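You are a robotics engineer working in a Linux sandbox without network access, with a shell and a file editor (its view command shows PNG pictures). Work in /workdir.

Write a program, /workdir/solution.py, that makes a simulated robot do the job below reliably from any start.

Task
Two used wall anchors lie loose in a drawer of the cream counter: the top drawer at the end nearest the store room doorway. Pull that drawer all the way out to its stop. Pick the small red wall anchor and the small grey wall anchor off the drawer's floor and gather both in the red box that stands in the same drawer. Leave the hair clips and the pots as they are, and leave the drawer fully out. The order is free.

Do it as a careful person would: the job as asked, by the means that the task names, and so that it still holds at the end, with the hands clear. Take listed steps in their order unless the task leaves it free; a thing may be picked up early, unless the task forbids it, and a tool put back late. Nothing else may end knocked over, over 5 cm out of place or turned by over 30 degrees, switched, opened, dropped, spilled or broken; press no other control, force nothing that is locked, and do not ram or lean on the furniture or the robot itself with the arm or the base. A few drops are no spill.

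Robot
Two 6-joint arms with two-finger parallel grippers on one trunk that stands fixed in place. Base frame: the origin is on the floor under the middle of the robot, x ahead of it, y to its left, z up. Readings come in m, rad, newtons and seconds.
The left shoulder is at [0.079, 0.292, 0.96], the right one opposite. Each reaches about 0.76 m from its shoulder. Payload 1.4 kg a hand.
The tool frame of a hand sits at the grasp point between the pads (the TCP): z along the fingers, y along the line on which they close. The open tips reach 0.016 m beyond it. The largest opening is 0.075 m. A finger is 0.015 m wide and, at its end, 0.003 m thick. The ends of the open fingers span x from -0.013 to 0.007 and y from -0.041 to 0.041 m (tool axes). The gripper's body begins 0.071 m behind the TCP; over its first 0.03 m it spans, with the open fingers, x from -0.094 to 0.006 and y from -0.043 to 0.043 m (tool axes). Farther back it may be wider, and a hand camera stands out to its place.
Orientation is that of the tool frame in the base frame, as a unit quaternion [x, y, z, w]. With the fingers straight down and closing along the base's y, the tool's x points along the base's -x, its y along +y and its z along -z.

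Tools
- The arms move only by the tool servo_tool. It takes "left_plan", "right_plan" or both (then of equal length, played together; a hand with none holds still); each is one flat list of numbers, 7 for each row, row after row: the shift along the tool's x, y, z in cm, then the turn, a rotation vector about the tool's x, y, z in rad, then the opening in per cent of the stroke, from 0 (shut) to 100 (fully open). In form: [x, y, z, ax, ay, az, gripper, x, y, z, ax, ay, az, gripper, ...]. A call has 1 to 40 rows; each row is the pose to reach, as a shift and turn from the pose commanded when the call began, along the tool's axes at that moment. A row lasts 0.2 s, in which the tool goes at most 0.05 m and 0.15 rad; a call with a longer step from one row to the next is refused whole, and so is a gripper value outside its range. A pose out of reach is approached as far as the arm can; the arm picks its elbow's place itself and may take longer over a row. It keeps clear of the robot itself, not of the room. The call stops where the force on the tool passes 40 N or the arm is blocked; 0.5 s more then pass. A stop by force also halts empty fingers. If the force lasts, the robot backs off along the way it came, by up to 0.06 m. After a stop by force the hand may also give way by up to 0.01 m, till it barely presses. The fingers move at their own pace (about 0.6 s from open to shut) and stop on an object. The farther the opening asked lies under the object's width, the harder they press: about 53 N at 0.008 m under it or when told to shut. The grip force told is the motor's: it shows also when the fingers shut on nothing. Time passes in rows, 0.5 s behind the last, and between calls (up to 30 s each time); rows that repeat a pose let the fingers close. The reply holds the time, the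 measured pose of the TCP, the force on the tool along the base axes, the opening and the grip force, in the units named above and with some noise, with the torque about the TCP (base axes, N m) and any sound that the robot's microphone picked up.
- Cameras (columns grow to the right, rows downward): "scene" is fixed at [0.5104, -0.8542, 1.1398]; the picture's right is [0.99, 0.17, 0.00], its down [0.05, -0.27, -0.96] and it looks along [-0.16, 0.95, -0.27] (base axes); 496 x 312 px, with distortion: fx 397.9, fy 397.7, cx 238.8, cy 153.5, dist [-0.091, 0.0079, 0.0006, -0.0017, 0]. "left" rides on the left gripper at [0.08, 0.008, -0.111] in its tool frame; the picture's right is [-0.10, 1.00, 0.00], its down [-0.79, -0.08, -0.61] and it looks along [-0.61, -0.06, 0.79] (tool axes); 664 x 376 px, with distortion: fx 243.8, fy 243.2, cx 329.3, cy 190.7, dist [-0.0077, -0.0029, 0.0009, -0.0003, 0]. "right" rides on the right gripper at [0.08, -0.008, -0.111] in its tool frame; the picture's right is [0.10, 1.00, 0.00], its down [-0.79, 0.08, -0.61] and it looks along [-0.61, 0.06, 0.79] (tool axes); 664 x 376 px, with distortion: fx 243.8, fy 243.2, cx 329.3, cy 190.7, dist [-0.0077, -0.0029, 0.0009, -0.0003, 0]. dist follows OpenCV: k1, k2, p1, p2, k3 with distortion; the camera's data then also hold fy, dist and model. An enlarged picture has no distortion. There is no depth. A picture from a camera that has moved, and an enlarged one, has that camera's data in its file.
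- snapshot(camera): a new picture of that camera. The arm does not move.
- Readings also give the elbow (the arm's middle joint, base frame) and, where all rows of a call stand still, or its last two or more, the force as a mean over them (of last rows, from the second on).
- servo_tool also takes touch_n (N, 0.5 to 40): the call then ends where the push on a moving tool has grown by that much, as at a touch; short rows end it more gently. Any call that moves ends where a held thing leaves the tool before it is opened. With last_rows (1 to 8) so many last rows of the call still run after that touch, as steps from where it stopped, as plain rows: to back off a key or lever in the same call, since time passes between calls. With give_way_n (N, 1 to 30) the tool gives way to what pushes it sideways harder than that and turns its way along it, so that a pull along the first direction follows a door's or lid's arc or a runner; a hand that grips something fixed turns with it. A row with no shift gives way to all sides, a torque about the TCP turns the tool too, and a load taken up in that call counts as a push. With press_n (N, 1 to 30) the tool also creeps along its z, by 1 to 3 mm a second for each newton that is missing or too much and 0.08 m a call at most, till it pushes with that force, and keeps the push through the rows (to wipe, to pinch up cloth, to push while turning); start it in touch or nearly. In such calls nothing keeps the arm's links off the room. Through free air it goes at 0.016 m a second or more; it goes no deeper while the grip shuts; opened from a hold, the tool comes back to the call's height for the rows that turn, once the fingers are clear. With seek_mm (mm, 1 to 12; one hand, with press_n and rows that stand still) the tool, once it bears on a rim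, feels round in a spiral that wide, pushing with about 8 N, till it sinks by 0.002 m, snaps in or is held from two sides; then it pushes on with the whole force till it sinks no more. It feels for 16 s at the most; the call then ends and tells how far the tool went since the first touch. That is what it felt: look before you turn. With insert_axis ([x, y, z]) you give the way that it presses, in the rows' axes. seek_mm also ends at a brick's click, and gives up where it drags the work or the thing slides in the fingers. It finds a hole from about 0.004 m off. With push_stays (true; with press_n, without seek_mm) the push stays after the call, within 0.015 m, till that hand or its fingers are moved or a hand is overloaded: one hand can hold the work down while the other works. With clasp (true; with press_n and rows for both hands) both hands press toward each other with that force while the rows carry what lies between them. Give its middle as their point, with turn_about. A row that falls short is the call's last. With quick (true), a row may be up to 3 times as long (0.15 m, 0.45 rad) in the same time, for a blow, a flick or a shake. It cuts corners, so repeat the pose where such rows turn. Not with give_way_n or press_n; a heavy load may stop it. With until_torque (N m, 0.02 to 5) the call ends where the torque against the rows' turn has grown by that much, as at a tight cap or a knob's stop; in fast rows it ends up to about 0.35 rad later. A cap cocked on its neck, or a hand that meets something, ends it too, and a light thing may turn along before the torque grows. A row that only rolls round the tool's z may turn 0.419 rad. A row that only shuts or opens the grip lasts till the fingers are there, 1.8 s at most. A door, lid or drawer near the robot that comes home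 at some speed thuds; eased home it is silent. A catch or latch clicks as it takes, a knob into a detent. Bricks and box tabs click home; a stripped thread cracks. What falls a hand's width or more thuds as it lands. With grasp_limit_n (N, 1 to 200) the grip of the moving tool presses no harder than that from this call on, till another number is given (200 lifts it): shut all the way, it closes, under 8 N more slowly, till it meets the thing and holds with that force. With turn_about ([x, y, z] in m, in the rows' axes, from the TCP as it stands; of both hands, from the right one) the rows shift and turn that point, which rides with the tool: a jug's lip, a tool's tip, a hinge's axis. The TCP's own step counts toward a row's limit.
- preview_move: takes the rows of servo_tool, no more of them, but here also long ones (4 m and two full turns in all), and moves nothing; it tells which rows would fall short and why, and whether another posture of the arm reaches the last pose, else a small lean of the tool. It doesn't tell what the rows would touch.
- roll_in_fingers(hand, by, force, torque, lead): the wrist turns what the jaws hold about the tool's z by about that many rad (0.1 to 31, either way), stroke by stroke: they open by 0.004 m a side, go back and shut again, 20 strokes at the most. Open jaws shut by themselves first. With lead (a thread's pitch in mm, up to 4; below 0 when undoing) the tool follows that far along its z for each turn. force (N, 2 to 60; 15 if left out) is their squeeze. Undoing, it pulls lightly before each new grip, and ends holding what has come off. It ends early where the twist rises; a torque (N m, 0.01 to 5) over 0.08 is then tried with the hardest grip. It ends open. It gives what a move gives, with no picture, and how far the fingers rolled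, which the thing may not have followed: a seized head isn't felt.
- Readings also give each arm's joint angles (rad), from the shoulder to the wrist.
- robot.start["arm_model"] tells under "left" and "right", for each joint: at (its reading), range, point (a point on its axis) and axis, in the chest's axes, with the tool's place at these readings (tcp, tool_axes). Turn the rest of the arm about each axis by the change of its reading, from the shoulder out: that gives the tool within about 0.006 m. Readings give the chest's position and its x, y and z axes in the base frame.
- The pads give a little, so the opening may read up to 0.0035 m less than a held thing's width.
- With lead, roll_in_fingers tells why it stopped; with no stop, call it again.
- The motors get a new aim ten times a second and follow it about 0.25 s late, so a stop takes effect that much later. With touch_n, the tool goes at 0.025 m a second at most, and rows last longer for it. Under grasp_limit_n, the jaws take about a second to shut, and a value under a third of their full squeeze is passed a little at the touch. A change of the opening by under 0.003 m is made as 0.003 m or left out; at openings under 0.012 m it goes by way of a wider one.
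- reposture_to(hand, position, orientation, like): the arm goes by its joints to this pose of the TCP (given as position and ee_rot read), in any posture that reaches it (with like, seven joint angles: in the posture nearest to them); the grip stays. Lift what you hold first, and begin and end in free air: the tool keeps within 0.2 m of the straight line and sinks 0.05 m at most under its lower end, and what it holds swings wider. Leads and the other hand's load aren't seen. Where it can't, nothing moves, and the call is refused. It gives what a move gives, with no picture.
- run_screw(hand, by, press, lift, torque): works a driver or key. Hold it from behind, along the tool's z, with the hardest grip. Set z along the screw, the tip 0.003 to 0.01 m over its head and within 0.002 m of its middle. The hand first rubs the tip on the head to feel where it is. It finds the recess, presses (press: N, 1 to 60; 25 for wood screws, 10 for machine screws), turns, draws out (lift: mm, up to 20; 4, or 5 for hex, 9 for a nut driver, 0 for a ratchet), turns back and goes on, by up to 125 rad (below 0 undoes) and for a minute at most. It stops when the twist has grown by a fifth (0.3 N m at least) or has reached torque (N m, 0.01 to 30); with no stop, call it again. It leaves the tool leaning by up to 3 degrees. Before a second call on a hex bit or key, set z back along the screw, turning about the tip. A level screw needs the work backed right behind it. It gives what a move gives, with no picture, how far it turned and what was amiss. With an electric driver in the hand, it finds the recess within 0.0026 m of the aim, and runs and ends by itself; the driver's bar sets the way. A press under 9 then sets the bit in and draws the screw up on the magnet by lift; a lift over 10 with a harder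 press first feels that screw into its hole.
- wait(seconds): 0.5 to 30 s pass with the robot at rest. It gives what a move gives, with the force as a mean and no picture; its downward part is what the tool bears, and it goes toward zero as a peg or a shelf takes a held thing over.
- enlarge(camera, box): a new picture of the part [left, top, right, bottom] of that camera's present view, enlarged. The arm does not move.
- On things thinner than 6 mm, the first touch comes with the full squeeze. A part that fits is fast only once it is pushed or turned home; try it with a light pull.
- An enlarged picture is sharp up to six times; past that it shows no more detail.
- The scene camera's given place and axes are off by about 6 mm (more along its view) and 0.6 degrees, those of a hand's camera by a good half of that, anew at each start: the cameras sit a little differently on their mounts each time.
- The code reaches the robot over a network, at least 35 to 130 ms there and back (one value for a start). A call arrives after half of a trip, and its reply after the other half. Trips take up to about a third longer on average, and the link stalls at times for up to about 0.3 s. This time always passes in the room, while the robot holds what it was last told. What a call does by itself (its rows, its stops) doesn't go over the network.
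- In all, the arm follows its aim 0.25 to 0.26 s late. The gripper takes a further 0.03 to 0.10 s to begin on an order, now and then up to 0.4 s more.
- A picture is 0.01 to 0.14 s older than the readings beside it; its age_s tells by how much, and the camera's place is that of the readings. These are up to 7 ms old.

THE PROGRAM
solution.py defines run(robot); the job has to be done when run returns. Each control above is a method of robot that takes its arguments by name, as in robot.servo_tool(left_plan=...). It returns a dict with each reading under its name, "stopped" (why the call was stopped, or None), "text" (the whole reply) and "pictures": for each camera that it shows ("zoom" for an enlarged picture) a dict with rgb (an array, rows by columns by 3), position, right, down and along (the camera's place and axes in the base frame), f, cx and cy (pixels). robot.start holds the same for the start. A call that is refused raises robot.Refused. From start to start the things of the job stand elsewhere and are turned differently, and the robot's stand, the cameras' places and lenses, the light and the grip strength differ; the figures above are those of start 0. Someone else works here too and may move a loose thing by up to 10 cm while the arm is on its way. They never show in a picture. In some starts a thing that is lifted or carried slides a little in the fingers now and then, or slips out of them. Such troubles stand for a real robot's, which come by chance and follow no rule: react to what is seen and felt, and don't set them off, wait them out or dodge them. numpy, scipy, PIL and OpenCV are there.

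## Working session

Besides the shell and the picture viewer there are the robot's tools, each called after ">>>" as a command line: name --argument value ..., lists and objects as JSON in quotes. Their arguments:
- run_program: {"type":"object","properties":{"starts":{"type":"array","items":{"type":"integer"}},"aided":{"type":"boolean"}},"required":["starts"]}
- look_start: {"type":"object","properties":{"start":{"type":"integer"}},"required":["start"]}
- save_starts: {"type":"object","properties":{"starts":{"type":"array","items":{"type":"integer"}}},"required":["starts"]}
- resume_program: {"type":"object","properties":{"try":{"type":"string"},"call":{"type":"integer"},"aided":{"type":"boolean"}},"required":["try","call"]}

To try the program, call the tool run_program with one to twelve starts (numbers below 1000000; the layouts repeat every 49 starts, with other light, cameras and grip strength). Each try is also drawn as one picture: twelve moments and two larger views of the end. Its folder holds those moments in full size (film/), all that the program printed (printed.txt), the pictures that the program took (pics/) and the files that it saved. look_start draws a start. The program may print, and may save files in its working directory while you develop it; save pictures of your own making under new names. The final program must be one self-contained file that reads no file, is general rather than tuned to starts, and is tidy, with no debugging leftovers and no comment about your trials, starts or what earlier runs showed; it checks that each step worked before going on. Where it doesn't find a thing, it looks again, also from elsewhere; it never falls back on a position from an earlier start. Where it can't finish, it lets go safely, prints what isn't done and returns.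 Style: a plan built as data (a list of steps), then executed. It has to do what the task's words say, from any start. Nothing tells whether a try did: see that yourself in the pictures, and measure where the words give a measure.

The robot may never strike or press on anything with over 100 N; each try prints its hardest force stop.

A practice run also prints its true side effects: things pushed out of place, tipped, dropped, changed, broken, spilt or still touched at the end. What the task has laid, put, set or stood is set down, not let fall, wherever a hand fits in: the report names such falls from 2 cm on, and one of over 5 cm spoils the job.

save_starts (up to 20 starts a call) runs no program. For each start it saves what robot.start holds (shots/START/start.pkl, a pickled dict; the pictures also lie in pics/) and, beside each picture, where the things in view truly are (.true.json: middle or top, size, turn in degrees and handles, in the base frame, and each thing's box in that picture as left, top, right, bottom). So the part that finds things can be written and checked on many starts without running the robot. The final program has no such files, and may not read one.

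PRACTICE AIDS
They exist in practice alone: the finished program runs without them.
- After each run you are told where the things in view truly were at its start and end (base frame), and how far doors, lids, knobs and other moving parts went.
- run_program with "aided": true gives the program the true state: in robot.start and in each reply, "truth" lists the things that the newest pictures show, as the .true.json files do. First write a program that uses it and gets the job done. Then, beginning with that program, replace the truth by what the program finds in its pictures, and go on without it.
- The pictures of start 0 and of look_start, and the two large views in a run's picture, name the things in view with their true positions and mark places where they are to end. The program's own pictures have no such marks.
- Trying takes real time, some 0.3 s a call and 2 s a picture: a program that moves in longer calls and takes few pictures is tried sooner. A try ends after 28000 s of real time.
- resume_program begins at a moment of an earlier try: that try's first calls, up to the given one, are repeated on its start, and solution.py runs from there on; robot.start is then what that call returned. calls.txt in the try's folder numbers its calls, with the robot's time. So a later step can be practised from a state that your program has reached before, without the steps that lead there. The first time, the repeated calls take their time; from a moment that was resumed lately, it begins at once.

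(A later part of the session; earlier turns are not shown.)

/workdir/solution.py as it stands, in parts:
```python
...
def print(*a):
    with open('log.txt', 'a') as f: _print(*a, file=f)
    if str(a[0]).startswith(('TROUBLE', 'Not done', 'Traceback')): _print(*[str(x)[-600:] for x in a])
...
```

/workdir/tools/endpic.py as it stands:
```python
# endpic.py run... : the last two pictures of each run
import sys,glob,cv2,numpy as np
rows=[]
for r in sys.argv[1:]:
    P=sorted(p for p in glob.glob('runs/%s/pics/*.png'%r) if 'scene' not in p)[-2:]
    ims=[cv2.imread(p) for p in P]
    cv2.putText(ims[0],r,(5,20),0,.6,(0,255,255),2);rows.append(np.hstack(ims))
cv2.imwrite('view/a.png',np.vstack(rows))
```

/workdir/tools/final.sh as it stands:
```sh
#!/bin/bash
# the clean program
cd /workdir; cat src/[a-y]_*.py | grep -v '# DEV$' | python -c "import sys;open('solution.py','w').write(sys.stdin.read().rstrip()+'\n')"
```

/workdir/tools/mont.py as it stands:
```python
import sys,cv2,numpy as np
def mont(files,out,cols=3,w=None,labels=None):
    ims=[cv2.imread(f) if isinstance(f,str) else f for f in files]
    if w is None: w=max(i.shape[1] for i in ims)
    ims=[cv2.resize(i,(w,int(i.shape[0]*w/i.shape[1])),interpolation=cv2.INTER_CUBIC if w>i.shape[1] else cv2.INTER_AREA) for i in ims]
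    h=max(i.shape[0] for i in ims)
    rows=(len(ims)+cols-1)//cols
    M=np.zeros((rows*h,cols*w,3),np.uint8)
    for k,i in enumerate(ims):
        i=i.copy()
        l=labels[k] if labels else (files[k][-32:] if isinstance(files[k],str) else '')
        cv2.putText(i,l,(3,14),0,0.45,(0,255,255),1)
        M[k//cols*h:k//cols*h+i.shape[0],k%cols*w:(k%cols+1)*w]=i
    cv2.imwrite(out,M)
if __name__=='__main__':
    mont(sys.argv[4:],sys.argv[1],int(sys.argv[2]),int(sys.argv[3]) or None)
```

View /workdir/view/a.png

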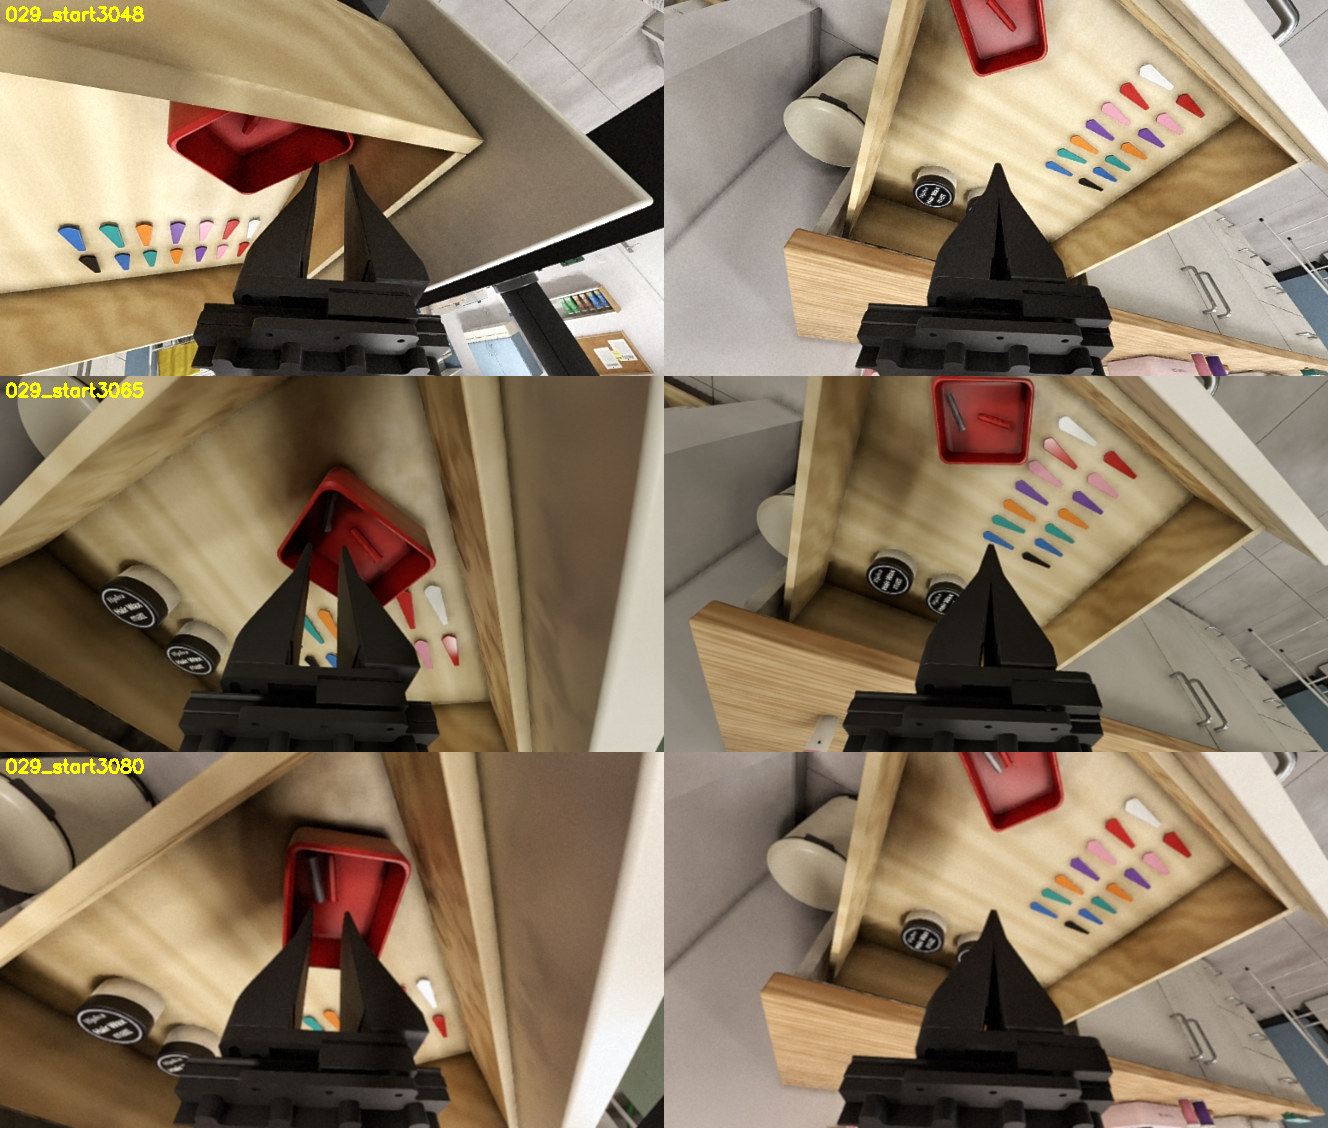

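```bash
cd /workdir && tools/final.sh && wc -l solution.py && awk 'length>120{print FILENAME": "FNR": "length}' solution.py; grep -n -i -E "debug|DEV|\.note|\.tries|print\(|open\(|pickle|start [0-9]|layout" solution.py; python -m pyflakes solution.py 2>&1 | head; python - <<'EOF'
import ast,re,collections
src=open('/workdir/solution.py').read(); t=ast.parse(src)
words=collections.Counter(re.findall(r'[A-Za-z_][A-Za-z_0-9]*',src))
for n in ast.walk(t):
    if isinstance(n,(ast.FunctionDef,ast.ClassDef)) and words[n.name]<2: print('unused def',n.name)
    if isinstance(n,ast.Name) and isinstance(n.ctx,ast.Store) and words[n.id]<2: print('unused name',n.id,n.lineno)
    if isinstance(n,ast.Attribute) and isinstance(n.ctx,ast.Store):
        if not any(isinstance(m,ast.Attribute) and isinstance(m.ctx,ast.Load) and m.attr==n.attr for m in ast.walk(t)): print('attr never read',n.attr,n.lineno)
    if isinstance(n,ast.FunctionDef):
        st={m.id for m in ast.walk(n) if isinstance(m,ast.Name) and isinstance(m.ctx,ast.Store)}|{a.arg for a in n.args.args}
        ld={m.id for m in ast.walk(n) if isinstance(m,ast.Name) and isinstance(m.ctx,ast.Load)}
        for v in st-ld-{'_','self'}: print('unused local',n.name,v)
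EOF
cat src/b_see.py
```

```text
1650 solution.py
1628:    for _ in range(step.tries):
1650:            print(f"Not done: {step.name} ({reasons.get(step.name) or 'an earlier step failed'})")
python3.13: No module named pyflakes
unused local patches count
# ------------------------------------------------------------------------------- pictures and where they are from

class View:
    """An undistorted hand picture; `pose` is its camera's and `out` the drawer's, once they are fitted."""

    def __init__(self, hand, picture):
        self.hand = hand
        self.lens = np.array([[picture["f"], 0, picture["cx"]],
                              [0, picture.get("fy", picture["f"]), picture["cy"]], [0, 0, 1]])
        self.rgb = cv2.undistort(picture["rgb"], self.lens, np.array(picture.get("dist", np.zeros(5))))
        axes = Rotation.from_matrix(np.transpose([picture["right"], picture["down"], picture["along"]]))
        self.told = frame(picture["position"], axes.as_matrix())
        level = np.log(self.rgb.astype(np.float32) + 12)
        self.tones = np.dstack([level.mean(2), level[..., 0] - level[..., 2], level[..., 0] - level[..., 1]])
        self.blocked = self.pose = self.out = self.fit = None

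    def pixels(self, points, camera=None):
        local = carried(inv(self.pose if camera is None else camera), points)
        return local[..., :2] / np.maximum(local[..., 2:], 1e-3) * self.lens.diagonal()[:2] + self.lens[:2, 2]

    def mask_hand(self, mount, opening):
        self.blocked = np.ones(self.rgb.shape[:2], np.uint8)
        self.blocked[5:-5, 5:-5] = 0
        for part in finger_points(opening, 1), finger_points(opening, -1), body_points(opening):
            hull = cv2.convexHull(self.pixels(part, mount).round().astype(np.int32))
            cv2.fillConvexPoly(self.blocked, hull, 1)
            cv2.polylines(self.blocked, [hull], True, 1, 7)

    def in_sight(self, pixels):
        return lookup(self.blocked, pixels) == 0


def lookup(image, pixels):
    """The image at the nearest pixels; places beyond its border read as the border."""
    whole = np.clip(pixels + 0.5, 0, [image.shape[1] - 1, image.shape[0] - 1]).astype(int)
    return image[whole[..., 1], whole[..., 0]]


def sample(image, pixels):
    """The image between its pixels, at a two-dimensional array of places."""
    return cv2.remap(image, np.clip(pixels, -1e4, 1e4).astype(np.float32), None, cv2.INTER_LINEAR,
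                     borderMode=cv2.BORDER_REPLICATE)


def fit_mount(view, mount, opening):
    """Where the camera truly sits on the hand, from the outline of the open fingers."""
    z = np.arange(0.011, -0.03, -0.002)
    inner = np.c_[np.interp(z, [-0.03, 0, 0.011], [-0.0365, -0.0156, -0.0065]), np.full_like(z, opening / 2), z]
    outer = np.c_[np.full_like(z, FINGER_FRONT), opening / 2 + np.interp(z, FINGER_Z, FINGER_THICK), z]
    points, normals = [], []
    for side, (edge, outward) in product((1, -1), ((inner, -1), (outer, 1))):
        points.append(edge * [1, side, 1])
        normal = unit(np.gradient(view.pixels(points[-1], mount), axis=0))[:, ::-1] * [1, -1]
        normals.append(normal * np.sign(normal[:, :1]) * side * outward)
    points, normals = np.concatenate(points), np.concatenate(normals)
    shade = cv2.GaussianBlur(np.sqrt(view.rgb.max(2).astype(np.float32)), (0, 0), 1.2)
    slope = np.dstack(np.gradient(shade)[::-1])
    for span, count in (0.011, 23), (0.001, 9):
        tries = shifted(mount, grid(*[np.linspace(-span, span, count)] * 3))
        mount = tries[np.tanh(dot(sample(slope, view.pixels(points, tries)), normals) / 2).sum(1).argmax()]
    return mount


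class Lines:
    """The straight lines of a picture, most of which run along the counter's axes."""

    def __init__(self, view):
        grey = cv2.cvtColor(view.rgb, cv2.COLOR_RGB2GRAY)
        found = cv2.createLineSegmentDetector(cv2.LSD_REFINE_STD, 0.8, 0.6, 1.0).detect(grey)[0]
        ends = np.zeros((0, 2, 2)) if found is None else found.reshape(-1, 2, 2).astype(float)
        self.ends = ends[(norm(ends[:, 0] - ends[:, 1]) > 12) & view.in_sight(ends.mean(1))]
        self.length = norm(self.ends[:, 0] - self.ends[:, 1])
        rays = unit(np.concatenate([self.ends, np.ones((len(self.ends), 2, 1))], 2) @ inv(view.lens).T)
        self.normal, self.middle = unit(np.cross(rays[:, 0], rays[:, 1])), unit(rays.sum(1))
        self.shape = grey.shape

    def skew(self, camera):
        """The angle between each line and each of the counter's axes."""
        axes = np.swapaxes(camera[..., :3, :3], -1, -2)
        return np.abs(self.normal @ axes) / np.sqrt(np.maximum(1 - (self.middle @ axes) ** 2, 0.01))

    def agreement(self, camera):
        return np.exp(-0.5 * (self.skew(camera).min(-1) / 0.025) ** 2) @ self.length

    def nearness(self, camera):
        """For each of the counter's axes, how near each pixel is to a line along it."""
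        maps = []
        for along in (self.skew(camera) < 0.03 + 1.5 / self.length[:, None]).T:
            canvas = np.ones(self.shape, np.uint8)
            cv2.polylines(canvas, list(self.ends[along].round().astype(np.int32)), False, 0)
            maps.append(np.exp(-0.5 * (cv2.distanceTransform(canvas, cv2.DIST_L2, 3) / 3.5) ** 2))
        return maps


Fit = namedtuple("Fit", "step information found expected support surprise")


class EdgeFit:
    """Fits a picture to the counter's edges. A step is seven numbers: the camera's shift and turn from where it is
    expected, and the drawer's shift; `spread` is their covariance beforehand."""

    def __init__(self, view, lines, camera, out, spread, things):
        self.view, self.lines, self.camera, self.out, self.spread = view, lines, camera, out, spread
        self.shut, self.things = out < 0.02, things - [out, 0, 0]
        self.kinds, self.starts, self.ends = counter_edges(out, self.shut)
        _, starts, ends = counter_edges(out + 1, self.shut)
        self.slides = starts - self.starts, ends - self.ends
        self.random = np.random.default_rng(0)

    def places(self, edge, part, step):
        share = part[:, None]
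        slide = self.slides[0][edge] * (1 - share) + self.slides[1][edge] * share
        return self.starts[edge] * (1 - share) + self.ends[edge] * share + slide * step[..., 6, None, None]

    def pixels(self, edge, part, step):
        return self.view.pixels(self.places(edge, part, step), self.camera @ nudge(step))

    def unhidden(self, edge, part, step):
        blocks = np.r_[furniture(self.out + step[6])[:1 if self.shut else None], self.things]
        return ~hidden((self.camera @ nudge(step))[:3, 3], self.places(edge, part, step), blocks)

    def search_turn(self):
        """The step after which the picture's lines run along the counter's axes, and the spread that is left."""
        spread = self.spread[3:6, 3:6]
        whiten = inv(np.linalg.cholesky(spread))
        tries = self.random.multivariate_normal(np.zeros(3), 1.5 * spread, 4000)
        merit = self.lines.agreement(self.camera @ pose(turn=tries)) - 10 * norm(tries @ whiten.T) ** 2
        turn = least_squares(
            lambda w: np.r_[self.lines.skew(self.camera @ pose(turn=w)).min(-1) * self.lines.length, 0.4 * whiten @ w],
            tries[merit.argmax()], loss="cauchy", f_scale=0.4).x
        gain = self.spread[:, 3:6] @ inv(spread + 0.004**2 * np.eye(3))
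        return gain @ turn, self.spread - gain @ self.spread[3:6]

    def search_place(self, step, spread):
        """The few most likely steps around this one after which the counter's edges lie on the picture's lines."""
        counts = np.ceil(norm(self.ends - self.starts) / np.where(self.kinds == "bar", 0.012, 0.03)).astype(int)
        edge = np.repeat(np.arange(len(counts)), counts)
        part = np.concatenate([(np.arange(n) + 0.5) / n for n in counts])
        keep = self.unhidden(edge, part, step)
        edge, part = edge[keep], part[keep]
        axis = np.abs(self.ends - self.starts).argmax(1)[edge]
        nearness = np.dstack(self.lines.nearness(self.camera @ nudge(step))) - 0.2
        nearness[self.view.blocked > 0] = 0
        weight = inv(spread)

        def merit(steps):
            near = lookup(nearness, self.pixels(edge, part, steps))[:, np.arange(len(edge)), axis]
            return near.sum(1) - 0.5 * dot((steps - step) @ weight, steps - step)

        batches = 30 if np.trace(spread) > 0.05**2 else 3
        tries = self.random.multivariate_normal(step, 1.5 * spread, (batches, 1000))
        best = tries.reshape(-1, 7)[np.argsort(np.concatenate([merit(batch) for batch in tries]))[-4 * batches:]]
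        for size in 0.012, 0.006, 0.003:
            jitter = self.random.multivariate_normal(np.zeros(7), inv(weight + np.eye(7) / size**2), (len(best), 60))
            jitter[:, 0] = 0
            best = np.array([tries[merit(tries).argmax()] for tries in best[:, None] + jitter])
        chosen = []
        for candidate in best[np.argsort(-merit(best))]:
            if all(norm(candidate - other) > 0.008 for other in chosen):
                chosen.append(candidate)
        return chosen[:3]

    def stations(self, step):
        """Places on the edges in sight, about ten pixels apart."""
        shape = len(self.kinds), 300
        edge, part = np.repeat(np.arange(shape[0]), shape[1]), np.tile(np.linspace(0, 1, shape[1]), shape[0])
        pixels = self.pixels(edge, part, step)
        seen = (self.view.in_sight(pixels) & self.unhidden(edge, part, step)).reshape(shape)
        run = np.cumsum(norm(np.diff(pixels.reshape(*shape, 2), axis=1)) * seen[:, 1:] * seen[:, :-1], axis=1)
        chosen = np.pad(np.diff((run + 6) // 10) > 0, ((0, 0), (2, 0))).ravel()
        return edge[chosen], part[chosen]

    def measure(self, edge, part, step, window):
        """Where each edge crosses the normal through its station, and how plain it is there."""
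        kind, at = self.kinds[edge], self.pixels(edge, part, step)
        along = unit(self.pixels(edge, part + 1e-3, step) - at)
        normal = along[:, ::-1] * [-1, 1]
        depth = carried(inv(self.camera @ nudge(step)), self.places(edge, part, step))[:, 2]
        radius = (kind == "bar") * HANDLE_RADIUS * self.view.lens[0, 0] / np.maximum(depth, 0.05)
        reach = int(window + radius.max() + 4)
        offsets = np.arange(-reach, reach + 0.1, 0.5)
        across = at[:, None] + offsets[:, None] * normal[:, None]
        profile = np.mean([sample(self.view.tones, across + k * along[:, None]) for k in range(-4, 5, 2)], 0)
        slope = 2 * gaussian_filter1d(profile, 1.6, axis=1, order=1)
        response = np.select([kind[:, None] == k for k in ("gap", "wood", "soft")],
                             [12 * gaussian_filter1d(profile[..., 0], 2, axis=1, order=2), 2 * np.abs(slope[..., 1]),
                              np.abs(slope[..., 0])], norm(slope * [1, 1.5, 1.5]))
        for k in np.flatnonzero(radius):
            response[k] = np.sqrt(np.interp(offsets + radius[k], offsets, response[k])
                                  * np.interp(offsets - radius[k], offsets, response[k]))
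        left, middle, right, offsets = response[:, :-2], response[:, 1:-1], response[:, 2:], offsets[1:-1]
        peaks = middle * (middle >= left) * (middle >= right) * self.view.in_sight(across[:, 1:-1])
        peaks *= np.exp(-(offsets / window) ** 2) * (np.abs(offsets) <= window)
        best = np.arange(len(edge)), peaks.argmax(1)
        offset = offsets[best[1]] + 0.25 * (left - right)[best] / np.minimum((left - 2 * middle + right)[best], -1e-9)
        plain = (peaks[best] > 0.012) * np.tanh(middle[best] / 0.06) / (1 + np.isin(kind, ("soft", "bar")))
        return at + np.clip(offset, -window, window)[:, None] * normal, normal, plain

    def refine(self, step):
        prior, probes = inv(self.spread), np.r_[[np.zeros(7)], 1e-5 * np.eye(7)]
        for window in 7, 5, 4, 3:
            edge, part = self.stations(step)
            if len(edge) < 10:
                return Fit(step, None, 0, 0, 0, 0)
            target, normal, plain = self.measure(edge, part, step, window)
            for _ in range(4):
                misses = dot(self.pixels(edge, part, step + probes) - target, normal)
                miss, slope = misses[0], (misses[1:] - misses[0]) / 1e-5
                weight = (plain / 0.8) ** 2 / (1 + (miss / max(0.7, window / 4)) ** 2)
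                weight /= 1 + np.where(self.kinds[edge] == "soft", 1.2, 0.15) ** 2 * np.bincount(edge, weight)[edge]
                information = slope * weight @ slope.T
                step = step - np.linalg.solve(information + prior, slope @ (weight * miss) + prior @ step)
        found = (plain > 0) & (np.abs(miss) < np.where(self.kinds[edge] == "soft", 2, 1))
        return Fit(step, information, found.sum(), len(edge), plain @ found, step @ prior @ step)

    def fits(self):
        steps = self.search_place(*self.search_turn())
        if np.trace(self.spread) < 0.05**2:
            steps += [np.zeros(7)] + self.search_place(np.zeros(7), self.spread)
        return [self.refine(step) for step in steps]


class Estimate:
    """A Kalman filter over the counter's place (x, y, turn), the drawer's travel and, for each arm, the offsets of
    its joints and the shift and turn of its base."""

    OUT = 3
    OFFSETS = {"left": slice(4, 10), "right": slice(16, 22)}
    BASE = {"left": slice(10, 16), "right": slice(22, 28)}
    PICTURE_NOISE = np.diag([0.0007] * 3 + [0.002] * 3 + [0.0005]) ** 2

    def __init__(self):
        self.state = np.r_[0.6, np.zeros(27)]
        self.spread = np.diag([0.12, 0.18, 0.2, 0.0003] + ([0.05] * 6 + [0.007] * 3 + [0.012] * 3) * 2) ** 2
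        self.mount, self.seen_at, self.located = {}, {}, False

    @property
    def out(self):
        return self.state[self.OUT]

    def set_out(self, out, doubt):
        self.state[self.OUT] = out
        self.spread[self.OUT] = self.spread[:, self.OUT] = 0
        self.spread[self.OUT, self.OUT] = doubt**2

    def doubt_drawer(self, by):
        """Allows for the drawer having moved by about that much."""
        self.spread[self.OUT, self.OUT] += by**2

    def robot_frame(self, state=None):
        x, y, turn = (self.state if state is None else state)[:3]
        return inv(pose((x, y, 0), (0, 0, turn)))

    def arm_frame(self, hand, state=None):
        state = self.state if state is None else state
        return self.robot_frame(state) @ pose(arm_base(hand)) @ nudge(state[self.BASE[hand]]) @ pose(-arm_base(hand))

    def tool(self, hand, q, state=None):
        """Where the tool truly is when the joints read q."""
        state = self.state if state is None else state
        return self.arm_frame(hand, state) @ arm_chain(hand, q + state[self.OFFSETS[hand]])[0]

    def joints(self, hand, tool):
        """What the joints read when the tool truly has this pose, and how much room they have left there."""
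        true = arm_joints(hand, inv(self.arm_frame(hand)) @ tool)
        read = true - self.state[self.OFFSETS[hand]]
        return read, np.minimum(joint_room(true), joint_room(read))

    def linearised(self, hand, q, state):
        states = state + np.r_[[np.zeros(len(state))], 1e-5 * np.eye(len(state))]
        cameras = np.array([self.tool(hand, q, s) for s in states]) @ self.mount[hand]
        return cameras[0], np.c_[between(cameras[0], cameras[1:]) / 1e-5, np.arange(len(state)) == self.OUT].T

    def doubt(self, hand):
        """How far the camera may be from where its last picture was taken to be."""
        slope = self.linearised(hand, self.seen_at[hand], self.state)[1][:3]
        return np.sqrt(np.trace(slope @ self.spread @ slope.T))

    def drift(self, hand, q):
        """The offsets change with the posture, and the drawer may creep."""
        index = np.arange(len(self.state))[self.OFFSETS[hand]]
        self.spread[index, index] += 0.002**2 + 0.008**2 * np.abs(q - self.seen_at.get(hand, q))
        self.doubt_drawer(0.0003)
        self.seen_at[hand] = q

    def likely_turns(self, view, lines):
        """The ways the counter may face, from the directions of the picture's lines."""
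        tilt = np.arange(-0.15, 0.16, 0.025)
        tries = grid(np.arange(-np.pi / 4, np.pi / 4, 0.025), tilt, tilt)
        cameras = frame(np.zeros(3), Rotation.from_euler("ZYX", tries).as_matrix()) @ view.told
        turns = np.pi / 2 * np.arange(-1, 2) - tries[lines.agreement(cameras).argmax(), 0]
        return turns[np.abs(turns) < 1.3]

    def take(self, view, q, things):
        """Fits the view and learns from it; tells whether it fitted. At first the counter is sought all over."""
        self.drift(view.hand, q)
        view.pose, view.out = self.tool(view.hand, q) @ self.mount[view.hand], self.out
        lines, fits = Lines(view), []
        for turn in [self.state[2]] if self.located else self.likely_turns(view, lines):
            state = np.r_[self.state[:2], turn, self.state[3:]]
            camera, slope = self.linearised(view.hand, q, state)
            fitter = EdgeFit(view, lines, camera, self.out, slope @ self.spread @ slope.T + self.PICTURE_NOISE, things)
            fits += [(fit, camera, state) for fit in fitter.fits()]
        fit, camera, state = max(fits, key=lambda f: 2 * f[0].support - 0.5 * f[0].expected - 1.5 * f[0].surprise)
        view.fit = fit
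        least, share = (30, 0.6) if self.located else (100, 0.8)
        if fit.found < max(least, share * fit.expected) or fit.surprise > 50:
            return False
        view.pose, view.out = camera @ nudge(fit.step), self.out + fit.step[6]
        noise, self.state, self.located = inv(fit.information + np.eye(7)) + self.PICTURE_NOISE, state, True
        for _ in range(4):
            camera, slope = self.linearised(view.hand, q, self.state)
            gain = self.spread @ slope.T @ inv(slope @ self.spread @ slope.T + noise)
            miss = np.r_[between(camera, view.pose), view.out - self.out]
            self.state = state + gain @ (miss + slope @ (self.state - state))
        self.spread -= gain @ slope @ self.spread
        self.spread = (self.spread + self.spread.T) / 2
        return True
```

```bash
cd /workdir && python - <<'EOF'
import sys;sys.path.insert(0,'tools'); from ed import sub
sub('c', "count, labels, stats, _ = cv2.connectedComponentsWithStats", "_, labels, stats, _ = cv2.connectedComponentsWithStats")
EOF
tools/final.sh && python -c "import solution" && md5sum solution.py && cp solution.py final_v1.py && rm -rf __pycache__; for d in runs/0*; do s=${d##*start}; l=$((s % 49)); if [ $l = 4 ] || [ $l = 20 ]; then echo $d $l; fi; done
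```

```text
0481e0fce571b04297812829148ccd02  solution.py
runs/006_start20 20
runs/006_start4 4
runs/018_start1033 4
runs/018_start1049 20
```

>>> run_program --starts '[7000,7001,7002,7003,7004,7005,7006,7007,7008,7009,7010,7011]'

```text
start 7000: the program ran to its end; ended at 245 s after 76 calls; force stops 0; side effects: none; picture: runs/030_start7000/film.png
truly, at the start (base frame, m): grooming counter far right top drawer middle [0.859, 0.1, 0.729], slid to 0.0 (shut 0.0, open 0.39)
truly, at the end (base frame, m): grooming counter far right top drawer middle [0.469, 0.1, 0.729], slid to 0.39 (shut 0.0, open 0.39); wall anchor middle [0.37, -0.024, 0.703], turned 48.0 degrees; spent battery box middle [0.384, -0.02, 0.719], turned -126.0 degrees; wall anchor middle [0.371, -0.025, 0.711], turned -124.0 degrees; hair clip middle [0.345, 0.219, 0.699], turned -90.0 degrees; hair clip middle [0.376, 0.221, 0.699], turned -91.0 degrees; hair clip middle [0.405, 0.221, 0.699], turned -91.0 degrees; hair clip middle [0.435, 0.22, 0.699], turned -90.0 degrees; hair clip middle [0.345, 0.144, 0.699], turned -87.0 degrees; hair clip middle [0.465, 0.22, 0.699], turned -91.0 degrees; hair clip middle [0.375, 0.143, 0.699], turned -95.0 degrees
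truly, parts that move: grooming counter far right top drawer slides from 0 (shut) to 390 (open) mm: 0 at the start, 0 to 390 on the way, 390 at the end; grooming counter far right second drawer slides from 0 (shut) to 390 (open) mm: 0 at the start, 0 to 0 on the way, 0 at the end; pink toothbrush button slides from 0 (shut) to 3 (open) mm: -0 at the start, -0 to -0 on the way, -0 at the end

start 7001: the program ran to its end; ended at 2390 s after 667 calls; force stops 0; side effects: none; picture: runs/030_start7001/film.png
truly, at the start (base frame, m): grooming counter far right top drawer middle [0.809, 0.1, 0.729], slid to 0.0 (shut 0.0, open 0.39); hair brush middle [0.71, 0.312, 0.895], turned -88.0 degrees; electric toothbrush middle [0.79, 0.0, 0.988], turned -90.0 degrees
truly, at the end (base frame, m): grooming counter far right top drawer middle [0.42, 0.1, 0.729], slid to 0.3896 (shut 0.0, open 0.39); wall anchor middle [0.401, 0.126, 0.7], turned 86.0 degrees; spent battery box middle [0.415, -0.065, 0.719], turned -177.0 degrees; hair clip middle [0.362, 0.263, 0.699], turned -90.0 degrees; hair clip middle [0.393, 0.265, 0.699], turned -91.0 degrees
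truly, parts that move: grooming counter far right top drawer slides from 0 (shut) to 390 (open) mm: 0 at the start, 0 to 390 on the way, 389.6 at the end; grooming counter far right second drawer slides from 0 (shut) to 390 (open) mm: 0 at the start, 0 to 0 on the way, 0 at the end; pink toothbrush button slides from 0 (shut) to 3 (open) mm: -0 at the start, -0 to -0 on the way, -0 at the end
Not done: put the red anchor in the box (the anchor could not be lined up)

start 7002: the program ran to its end; ended at 399 s after 106 calls; force stops 0; side effects: none; picture: runs/030_start7002/film.png
truly, at the start (base frame, m): grooming counter far right top drawer middle [0.859, 0.05, 0.729], slid to 0.0 (shut 0.0, open 0.39)
truly, at the end (base frame, m): grooming counter far right top drawer middle [0.47, 0.05, 0.729], slid to 0.3896 (shut 0.0, open 0.39); spent battery box middle [0.415, -0.041, 0.719], turned 106.0 degrees; wall anchor middle [0.42, -0.043, 0.703], turned -57.0 degrees; hair clip middle [0.345, 0.175, 0.699], turned -90.0 degrees
truly, parts that move: grooming counter far right top drawer slides from 0 (shut) to 390 (open) mm: 0 at the start, 0 to 390 on the way, 389.6 at the end; grooming counter far right second drawer slides from 0 (shut) to 390 (open) mm: 0 at the start, 0 to 0 on the way, 0 at the end; pink toothbrush button slides from 0 (shut) to 3 (open) mm: -0 at the start, -0 to -0 on the way, -0 at the end

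start 7003: the program ran to its end; ended at 246 s after 75 calls; force stops 0; side effects: none; picture: runs/030_start7003/film.png
truly, at the start (base frame, m): grooming counter far right top drawer middle [0.809, 0.05, 0.729], slid to 0.0 (shut 0.0, open 0.39); hair brush middle [0.71, 0.262, 0.895], turned -88.0 degrees
truly, at the end (base frame, m): grooming counter far right top drawer middle [0.419, 0.05, 0.729], slid to 0.3899 (shut 0.0, open 0.39); wall anchor middle [0.305, -0.068, 0.703], turned 90.0 degrees; spent battery box middle [0.323, -0.078, 0.719], turned -75.0 degrees; wall anchor middle [0.324, -0.096, 0.703], turned 90.0 degrees
truly, parts that move: grooming counter far right top drawer slides from 0 (shut) to 390 (open) mm: 0 at the start, 0 to 390 on the way, 389.9 at the end; grooming counter far right second drawer slides from 0 (shut) to 390 (open) mm: 0 at the start, 0 to 0 on the way, 0 at the end; pink toothbrush button slides from 0 (shut) to 3 (open) mm: -0 at the start, -0 to -0 on the way, -0 at the end

start 7004: the program ran to its end; ended at 272 s after 80 calls; force stops 0; side effects: none; picture: runs/030_start7004/film.png
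truly, at the start (base frame, m): grooming counter far right top drawer middle [0.809, 0.0, 0.729], slid to 0.0 (shut 0.0, open 0.39); hair brush middle [0.71, 0.212, 0.895], turned -88.0 degrees
truly, at the end (base frame, m): grooming counter far right top drawer middle [0.42, 0.0, 0.729], slid to 0.3894 (shut 0.0, open 0.39); wall anchor middle [0.321, -0.088, 0.703], turned 116.0 degrees; spent battery box middle [0.334, -0.097, 0.719], turned 98.0 degrees; wall anchor middle [0.346, -0.109, 0.703], turned 82.0 degrees
truly, parts that move: grooming counter far right top drawer slides from 0 (shut) to 390 (open) mm: 0 at the start, 0 to 390 on the way, 389.4 at the end; grooming counter far right second drawer slides from 0 (shut) to 390 (open) mm: 0 at the start, 0 to 0 on the way, 0 at the end; pink toothbrush button slides from 0 (shut) to 3 (open) mm: -0 at the start, -0 to -0 on the way, -0 at the end

start 7005: the program ran to its end; ended at 254 s after 78 calls; force stops 0; side effects: none; picture: runs/030_start7005/film.png
truly, at the start (base frame, m): grooming counter far right top drawer middle [0.759, 0.05, 0.729], slid to 0.0 (shut 0.0, open 0.39); hair brush middle [0.66, 0.262, 0.895], turned -88.0 degrees
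truly, at the end (base frame, m): grooming counter far right top drawer middle [0.37, 0.05, 0.729], slid to 0.3895 (shut 0.0, open 0.39); wall anchor middle [0.314, 0.021, 0.703], turned 111.0 degrees; spent battery box middle [0.313, 0.009, 0.719], turned -160.0 degrees; wall anchor middle [0.341, 0.006, 0.703], turned 108.0 degrees; hair clip middle [0.294, 0.213, 0.699], turned -90.0 degrees
truly, parts that move: grooming counter far right top drawer slides from 0 (shut) to 390 (open) mm: 0 at the start, 0 to 390 on the way, 389.5 at the end; grooming counter far right second drawer slides from 0 (shut) to 390 (open) mm: 0 at the start, 0 to 0 on the way, 0 at the end

start 7006: the program ran to its end; ended at 267 s after 82 calls; force stops 0; side effects: none; picture: runs/030_start7006/film.png
truly, at the start (base frame, m): grooming counter far right top drawer middle [0.759, 0.1, 0.729], slid to 0.0 (shut 0.0, open 0.39); hair brush middle [0.66, 0.312, 0.895], turned -88.0 degrees; electric toothbrush middle [0.74, 0.0, 0.988], turned -90.0 degrees
truly, at the end (base frame, m): grooming counter far right top drawer middle [0.37, 0.1, 0.729], slid to 0.3893 (shut 0.0, open 0.39); wall anchor middle [0.269, 0.001, 0.703], turned 84.0 degrees; spent battery box middle [0.298, -0.01, 0.719], turned 171.0 degrees; wall anchor middle [0.304, -0.009, 0.703], turned 81.0 degrees; hair clip middle [0.278, 0.263, 0.699], turned -90.0 degrees; hair clip middle [0.309, 0.265, 0.699], turned -91.0 degrees; hair clip middle [0.338, 0.265, 0.699], turned -91.0 degrees; hair clip middle [0.368, 0.264, 0.699], turned -90.0 degrees; hair clip middle [0.278, 0.188, 0.699], turned -87.0 degrees; hair clip middle [0.398, 0.264, 0.699], turned -91.0 degrees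; hair clip middle [0.308, 0.187, 0.699], turned -95.0 degrees; hair clip middle [0.338, 0.187, 0.699], turned -92.0 degrees; hair clip middle [0.427, 0.265, 0.699], turned -92.0 degrees; hair clip middle [0.368, 0.188, 0.699], turned -92.0 degrees; hair clip middle [0.458, 0.264, 0.699], turned -88.0 degrees; hair clip middle [0.399, 0.188, 0.699], turned -91.0 degrees
truly, parts that move: grooming counter far right top drawer slides from 0 (shut) to 390 (open) mm: 0 at the start, 0 to 390 on the way, 389.3 at the end; grooming counter far right second drawer slides from 0 (shut) to 390 (open) mm: 0 at the start, 0 to 0 on the way, 0 at the end; pink toothbrush button slides from 0 (shut) to 3 (open) mm: -0 at the start, -0 to -0 on the way, -0 at the end; blue toothbrush button slides from 0 (shut) to 3 (open) mm: -0 at the start, -0 to -0 on the way, -0 at the end

start 7007: the program ran to its end; ended at 277 s after 81 calls; force stops 0; side effects: none; picture: runs/030_start7007/film.png
truly, at the start (base frame, m): grooming counter far right top drawer middle [0.809, 0.05, 0.729], slid to 0.0 (shut 0.0, open 0.39); hair brush middle [0.71, 0.262, 0.895], turned -88.0 degrees
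truly, at the end (base frame, m): grooming counter far right top drawer middle [0.42, 0.05, 0.729], slid to 0.3897 (shut 0.0, open 0.39); wall anchor middle [0.349, -0.036, 0.703], turned 125.0 degrees; spent battery box middle [0.37, -0.035, 0.719], turned 126.0 degrees; wall anchor middle [0.388, -0.042, 0.703], turned -60.0 degrees; hair clip middle [0.371, 0.213, 0.699], turned -90.0 degrees; hair clip middle [0.402, 0.215, 0.699], turned -91.0 degrees
truly, parts that move: grooming counter far right top drawer slides from 0 (shut) to 390 (open) mm: 0 at the start, 0 to 390 on the way, 389.7 at the end; grooming counter far right second drawer slides from 0 (shut) to 390 (open) mm: 0 at the start, 0 to 0 on the way, 0 at the end; pink toothbrush button slides from 0 (shut) to 3 (open) mm: -0 at the start, -0 to -0 on the way, -0 at the end

start 7008: the program ran to its end; ended at 312 s after 94 calls; force stops 0; side effects: none; picture: runs/030_start7008/film.png
truly, at the start (base frame, m): grooming counter far right top drawer middle [0.859, 0.1, 0.729], slid to 0.0 (shut 0.0, open 0.39)
truly, at the end (base frame, m): grooming counter far right top drawer middle [0.469, 0.1, 0.729], slid to 0.3899 (shut 0.0, open 0.39); wall anchor middle [0.478, -0.01, 0.703], turned 15.0 degrees; spent battery box middle [0.468, 0.001, 0.719], turned 1.0 degrees; wall anchor middle [0.455, 0.007, 0.703], turned 4.0 degrees; hair clip middle [0.398, 0.263, 0.699], turned -90.0 degrees; hair clip middle [0.429, 0.265, 0.699], turned -91.0 degrees; hair clip middle [0.458, 0.265, 0.699], turned -91.0 degrees
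truly, parts that move: grooming counter far right top drawer slides from 0 (shut) to 390 (open) mm: 0 at the start, 0 to 390 on the way, 389.9 at the end; blue toothbrush button slides from 0 (shut) to 3 (open) mm: -0 at the start, -0 to -0 on the way, -0 at the end; grooming counter far right second drawer slides from 0 (shut) to 390 (open) mm: 0 at the start, 0 to 0 on the way, 0 at the end; pink toothbrush button slides from 0 (shut) to 3 (open) mm: -0 at the start, -0 to -0 on the way, -0 at the end

start 7009: the program ran to its end; ended at 297 s after 85 calls; force stops 0; side effects: none; picture: runs/030_start7009/film.png
truly, at the start (base frame, m): grooming counter far right top drawer middle [0.759, 0.0, 0.729], slid to 0.0 (shut 0.0, open 0.39); hair brush middle [0.66, 0.212, 0.895], turned -88.0 degrees
truly, at the end (base frame, m): grooming counter far right top drawer middle [0.37, 0.0, 0.729], slid to 0.3892 (shut 0.0, open 0.39); wall anchor middle [0.289, -0.158, 0.703], turned -111.0 degrees; spent battery box middle [0.283, -0.143, 0.719], turned -37.0 degrees; wall anchor middle [0.272, -0.145, 0.703], turned 66.0 degrees
truly, parts that move: grooming counter far right top drawer slides from 0 (shut) to 390 (open) mm: 0 at the start, 0 to 390 on the way, 389.2 at the end; grooming counter far right second drawer slides from 0 (shut) to 390 (open) mm: 0 at the start, 0 to 0 on the way, 0 at the end; pink toothbrush button slides from 0 (shut) to 3 (open) mm: -0 at the start, -0 to -0 on the way, -0 at the end

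start 7010: the program ran to its end; ended at 263 s after 80 calls; force stops 0; side effects: none; picture: runs/030_start7010/film.png
truly, at the start (base frame, m): grooming counter far right top drawer middle [0.859, 0.05, 0.729], slid to 0.0 (shut 0.0, open 0.39); hair brush middle [0.76, 0.262, 0.895], turned -88.0 degrees
truly, at the end (base frame, m): grooming counter far right top drawer middle [0.47, 0.05, 0.729], slid to 0.3895 (shut 0.0, open 0.39); wall anchor middle [0.412, -0.103, 0.703], turned -97.0 degrees; spent battery box middle [0.412, -0.089, 0.719], turned 78.0 degrees; wall anchor middle [0.396, -0.104, 0.703], turned -102.0 degrees
truly, parts that move: grooming counter far right top drawer slides from 0 (shut) to 390 (open) mm: 0 at the start, 0 to 390 on the way, 389.5 at the end; grooming counter far right second drawer slides from 0 (shut) to 390 (open) mm: 0 at the start, 0 to 0 on the way, 0 at the end; pink toothbrush button slides from 0 (shut) to 3 (open) mm: -0 at the start, -0 to -0 on the way, -0 at the end; blue toothbrush button slides from 0 (shut) to 3 (open) mm: -0 at the start, -0 to -0 on the way, -0 at the end

start 7011: the program ran to its end; ended at 372 s after 78 calls; force stops 0; side effects: countera was not taken as far as it goes; picture: runs/030_start7011/film.png
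truly, at the start (base frame, m): grooming counter far right top drawer middle [0.678, 0.325, 0.729], slid to 0.0 (shut 0.0, open 0.39); hair brush middle [0.458, 0.405, 0.895], turned -43.0 degrees; hair dryer middle [0.565, 0.618, 0.918], turned -45.0 degrees; electric toothbrush middle [0.735, 0.24, 0.988], turned -45.0 degrees; blue toothbrush button middle [0.725, 0.372, 0.99], slid to -0.0 (shut 0.0, open 0.003); electric toothbrush middle [0.735, 0.382, 1.003], turned -45.0 degrees
truly, at the end (base frame, m): grooming counter far right top drawer middle [0.463, 0.109, 0.729], slid to 0.3044 (shut 0.0, open 0.39); wall anchor middle [0.47, 0.0, 0.703], turned -60.0 degrees; spent battery box middle [0.473, -0.01, 0.719], turned 120.0 degrees; wall anchor middle [0.64, 0.129, 0.7], turned -45.0 degrees; hair brush middle [0.458, 0.405, 0.895], turned -43.0 degrees; hair roller middle [0.092, 0.757, 0.912], turned -135.0 degrees; hair dryer middle [0.565, 0.618, 0.918], turned -45.0 degrees; hair clip middle [0.405, 0.203, 0.699], turned -47.0 degrees; hair clip middle [0.427, 0.224, 0.699], turned -43.0 degrees; hair clip middle [0.385, 0.182, 0.699], turned -46.0 degrees; hair clip middle [0.364, 0.161, 0.699], turned -45.0 degrees; hair roller middle [0.035, 0.813, 0.912], turned -135.0 degrees; hair roller middle [0.269, 0.856, 0.938], turned -135.0 degrees
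truly, parts that move: grooming counter far right top drawer slides from 0 (shut) to 390 (open) mm: 0 at the start, 0 to 304.8 on the way, 304.4 at the end; blue toothbrush button slides from 0 (shut) to 3 (open) mm: -0 at the start, -0 to -0 on the way, -0 at the end; grooming counter far right second drawer slides from 0 (shut) to 390 (open) mm: 0 at the start, 0 to 0 on the way, 0 at the end; pink toothbrush button slides from 0 (shut) to 3 (open) mm: -0 at the start, -0 to -0 on the way, -0 at the end
Not done: bring the drawer to its stop (the robot's own frame stands in the drawer's way)
Not done: put the grey anchor in the box (there is no room to take the anchor)
```

```bash
cd /workdir; ls runs/030_start7001 runs/030_start7001/pics | head -60; ls runs/030_start7001/pics | wc -l; cat runs/030_start7001/printed.txt; python tools/endpic.py 030_start7001 030_start7002
```

```text
runs/030_start7001:
calls.txt
film
film.png
pics
printed.txt
solution.py

runs/030_start7001/pics:
000_left.json
000_left.png
000_right.json
000_right.png
000_scene.json
000_scene.png
002_left.json
002_left.png
003_right.json
003_right.png
009_left.json
009_left.png
021_left.json
021_left.png
024_left.json
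024_left.png
037_left.json
037_left.png
040_left.json
040_left.png
043_left.json
043_left.png
046_left.json
046_left.png
051_left.json
051_left.png
054_left.json
054_left.png
057_left.json
057_left.png
059_left.json
059_left.png
064_left.json
064_left.png
067_left.json
067_left.png
070_left.json
070_left.png
072_left.json
072_left.png
077_left.json
077_left.png
080_left.json
080_left.png
082_left.json
082_left.png
085_left.json
085_left.png
089_left.json
089_left.png
093_left.json
508
Not done: put the red anchor in the box (the anchor could not be lined up)
```

View /workdir/view/a.png

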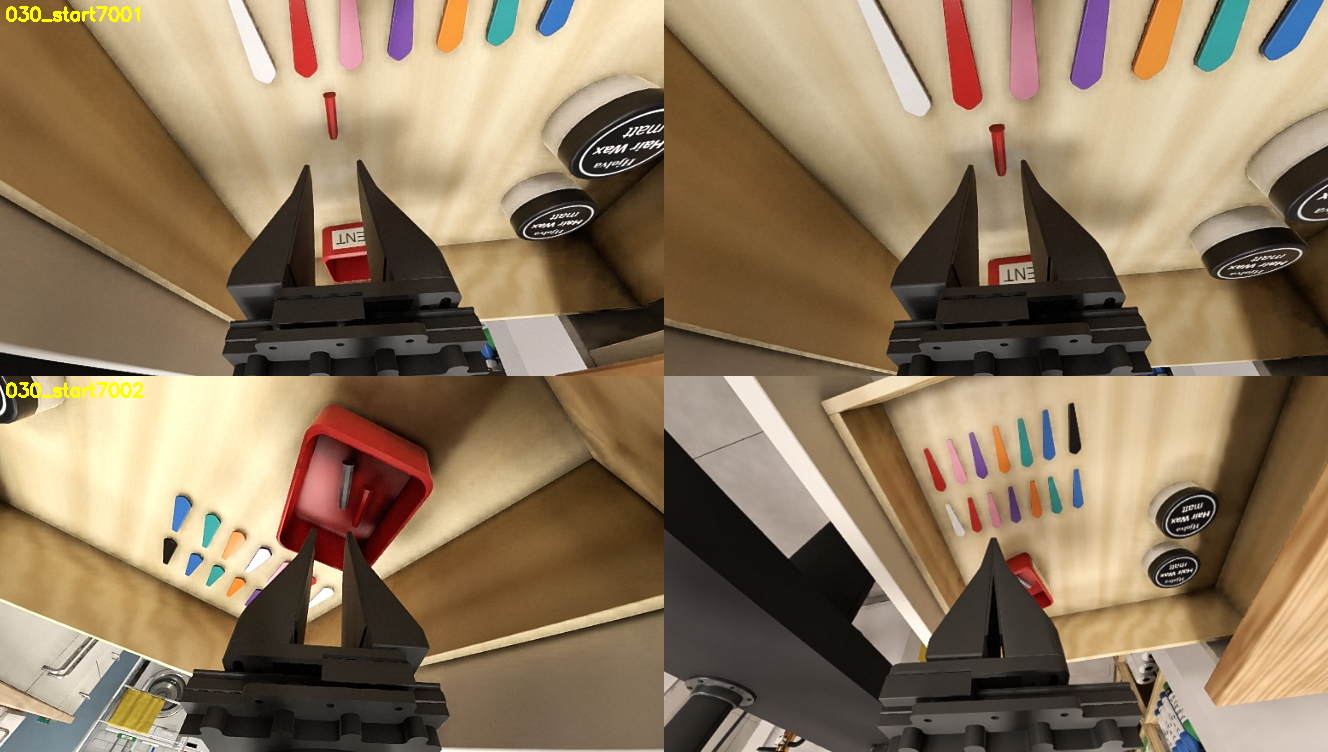

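View /workdir/runs/030_start7001/film.png

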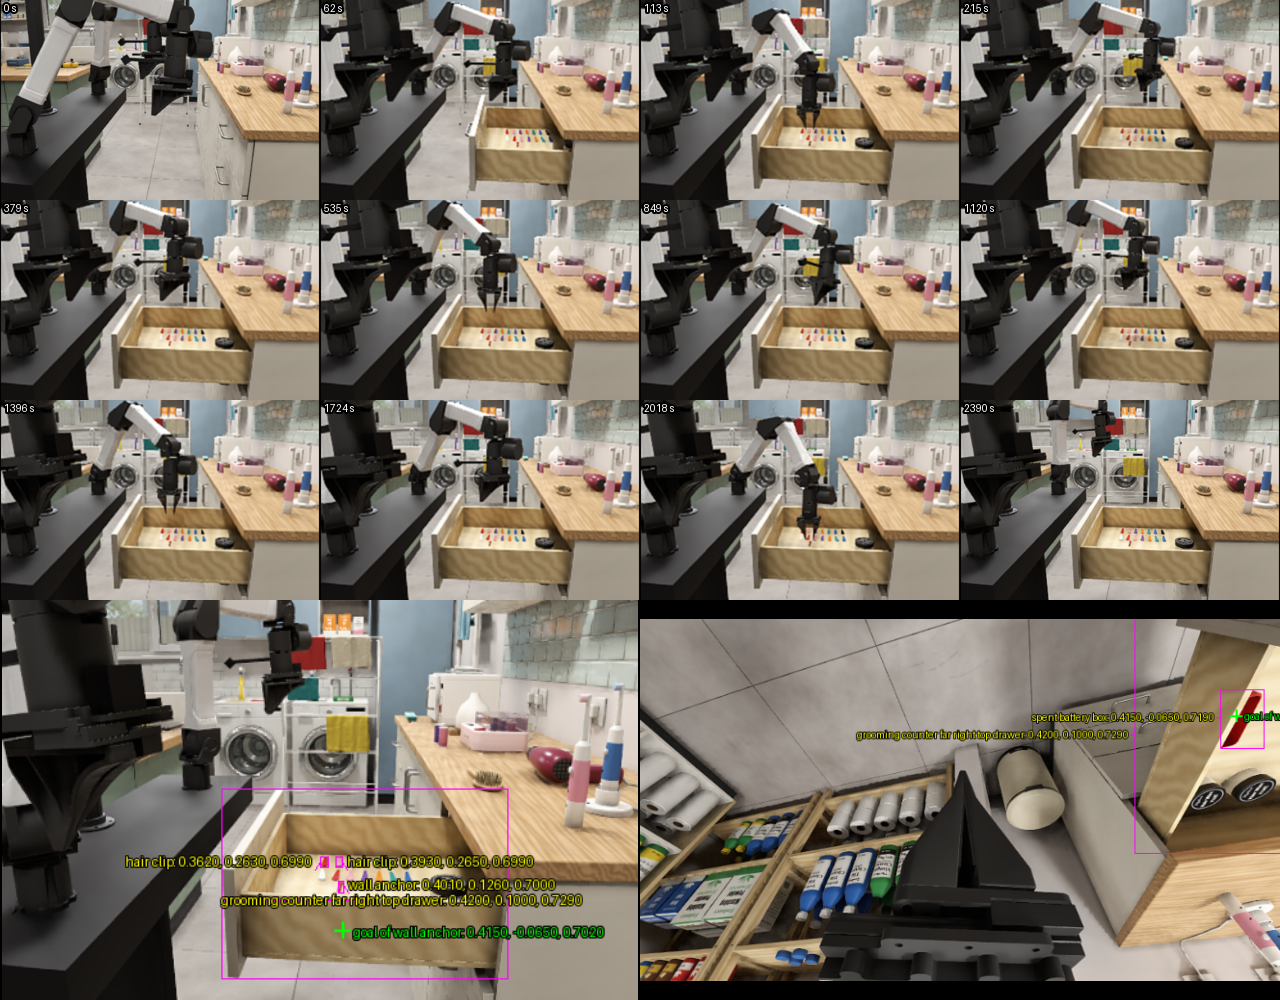

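```bash
cd /workdir && cat tools/t46.py; cat runs/030_start7001/pics/040_left.json; sed -n 1,75p runs/030_start7001/calls.txt | grep snapshot | tr '\n' ';'; cat tools/rp.py | head -40
```

```text
# t46.py RUN : top-down maps of all looks with the drawer out
import sys;sys.path.insert(0,'tools')
from t30 import *
d='runs/'+sys.argv[1];tiles=[]
for n,v,box,pots,l in views(d):
    rgb=pickle.load(open(f'{d}/call{n:03d}.pkl','rb'))[2]['pictures'][v.hand]['rgb']
    px=v.pixels(at_height(MAP-[v.out,0],LYING)).astype(np.float32)
    m=cv2.remap(v.rgb,px[...,0],px[...,1],cv2.INTER_LINEAR)[30:400,20:460][::-1,::-1].copy()
    m=cv2.resize(m,None,fx=.72,fy=.72,interpolation=cv2.INTER_AREA);cv2.putText(m,str(n),(4,16),0,0.55,(255,255,0),2);tiles.append(m)
    if len(tiles)>=int(sys.argv[2]):break
while len(tiles)%4: tiles.append(0*tiles[0])
cv2.imwrite('view/a.png',np.vstack([np.hstack(tiles[i:i+4]) for i in range(0,len(tiles),4)])[...,::-1])
{"position": [0.2719, 0.1621, 1.0134], "right": [0.0065, 1.0, -0.0062], "down": [0.6572, 0.0004, 0.7538], "along": [0.7537, -0.009, -0.6571], "f": 243.8, "cx": 329.3, "cy": 190.7, "fy": 243.2, "dist": [-0.0077, -0.0029, 0.0009, -0.0003, 0], "model": "radial", "age_s": 0.043}2 1.2 s snapshot;3 7.5 s snapshot;6 19.8 s snapshot;15 44.2 s snapshot;17 56.5 s snapshot;26 83.9 s snapshot;28 93.5 s snapshot;30 105.4 s snapshot;32 113.0 s snapshot;36 123.9 s snapshot;38 133.4 s snapshot;40 144.1 s snapshot;42 150.9 s snapshot;46 161.5 s snapshot;48 174.3 s snapshot;50 186.6 s snapshot;52 194.8 s snapshot;56 206.0 s snapshot;58 214.7 s snapshot;60 224.6 s snapshot;62 232.3 s snapshot;66 243.2 s snapshot;69 259.7 s snapshot;72 275.4 s snapshot;74 282.2 s snapshot;"""replay helpers: load looks of a run"""
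import sys;sys.path.insert(0,'tools')
from prog import *
import pickle,glob,time,os
from mont import mont
np.set_printoptions(precision=1,suppress=True,linewidth=220)
def load(run,n):
    L=pickle.load(open(f'{run}/look{n:03d}.pkl','rb'));name,kw,rep=pickle.load(open(f'{run}/call{n:03d}.pkl','rb'))
    v=View(L['hand'],rep['pictures'][L['hand']]);v.mask_hand(L['mount'],L['w']);v.pose,v.out=L['pose'],L['out'];v.L=L;v.rep=rep;v.n=n
    return v
def looks(run): return sorted(int(f[-7:-4]) for f in glob.glob(run+'/look*.pkl'))
def overlay(v,k=1.5):
    im=cv2.resize(v.rgb[:,:,::-1],None,fx=k,fy=k,interpolation=cv2.INTER_CUBIC)
    m=cv2.resize(v.blocked,im.shape[1::-1]);im[cv2.morphologyEx(m,cv2.MORPH_GRADIENT,np.ones((2,2)))>0]=(255,255,0)
    f=EdgeFit(v,None,v.pose,v.out,np.eye(7),np.zeros((0,2,3)));s=np.zeros(7);e,p=f.stations(s)
    if len(e):
        t,nr,pl=f.measure(e,p,s,3);at=f.pixels(e,p,s);ok=(pl>0)&(np.abs(dot(at-t,nr))<1)
        for u,o in zip(at,ok): cv2.circle(im,tuple(np.round(((u+0.5)*k-0.5)*16).astype(int)),20,(0,255,0) if o else (255,0,255),-1,cv2.LINE_AA,4)
    return im
if __name__=='__main__':
    run=sys.argv[1];ns=[int(a) for a in sys.argv[2:]]
    mont([overlay(load(run,n)) for n in ns],'view/a.png',2,labels=[str(n) for n in ns])
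```

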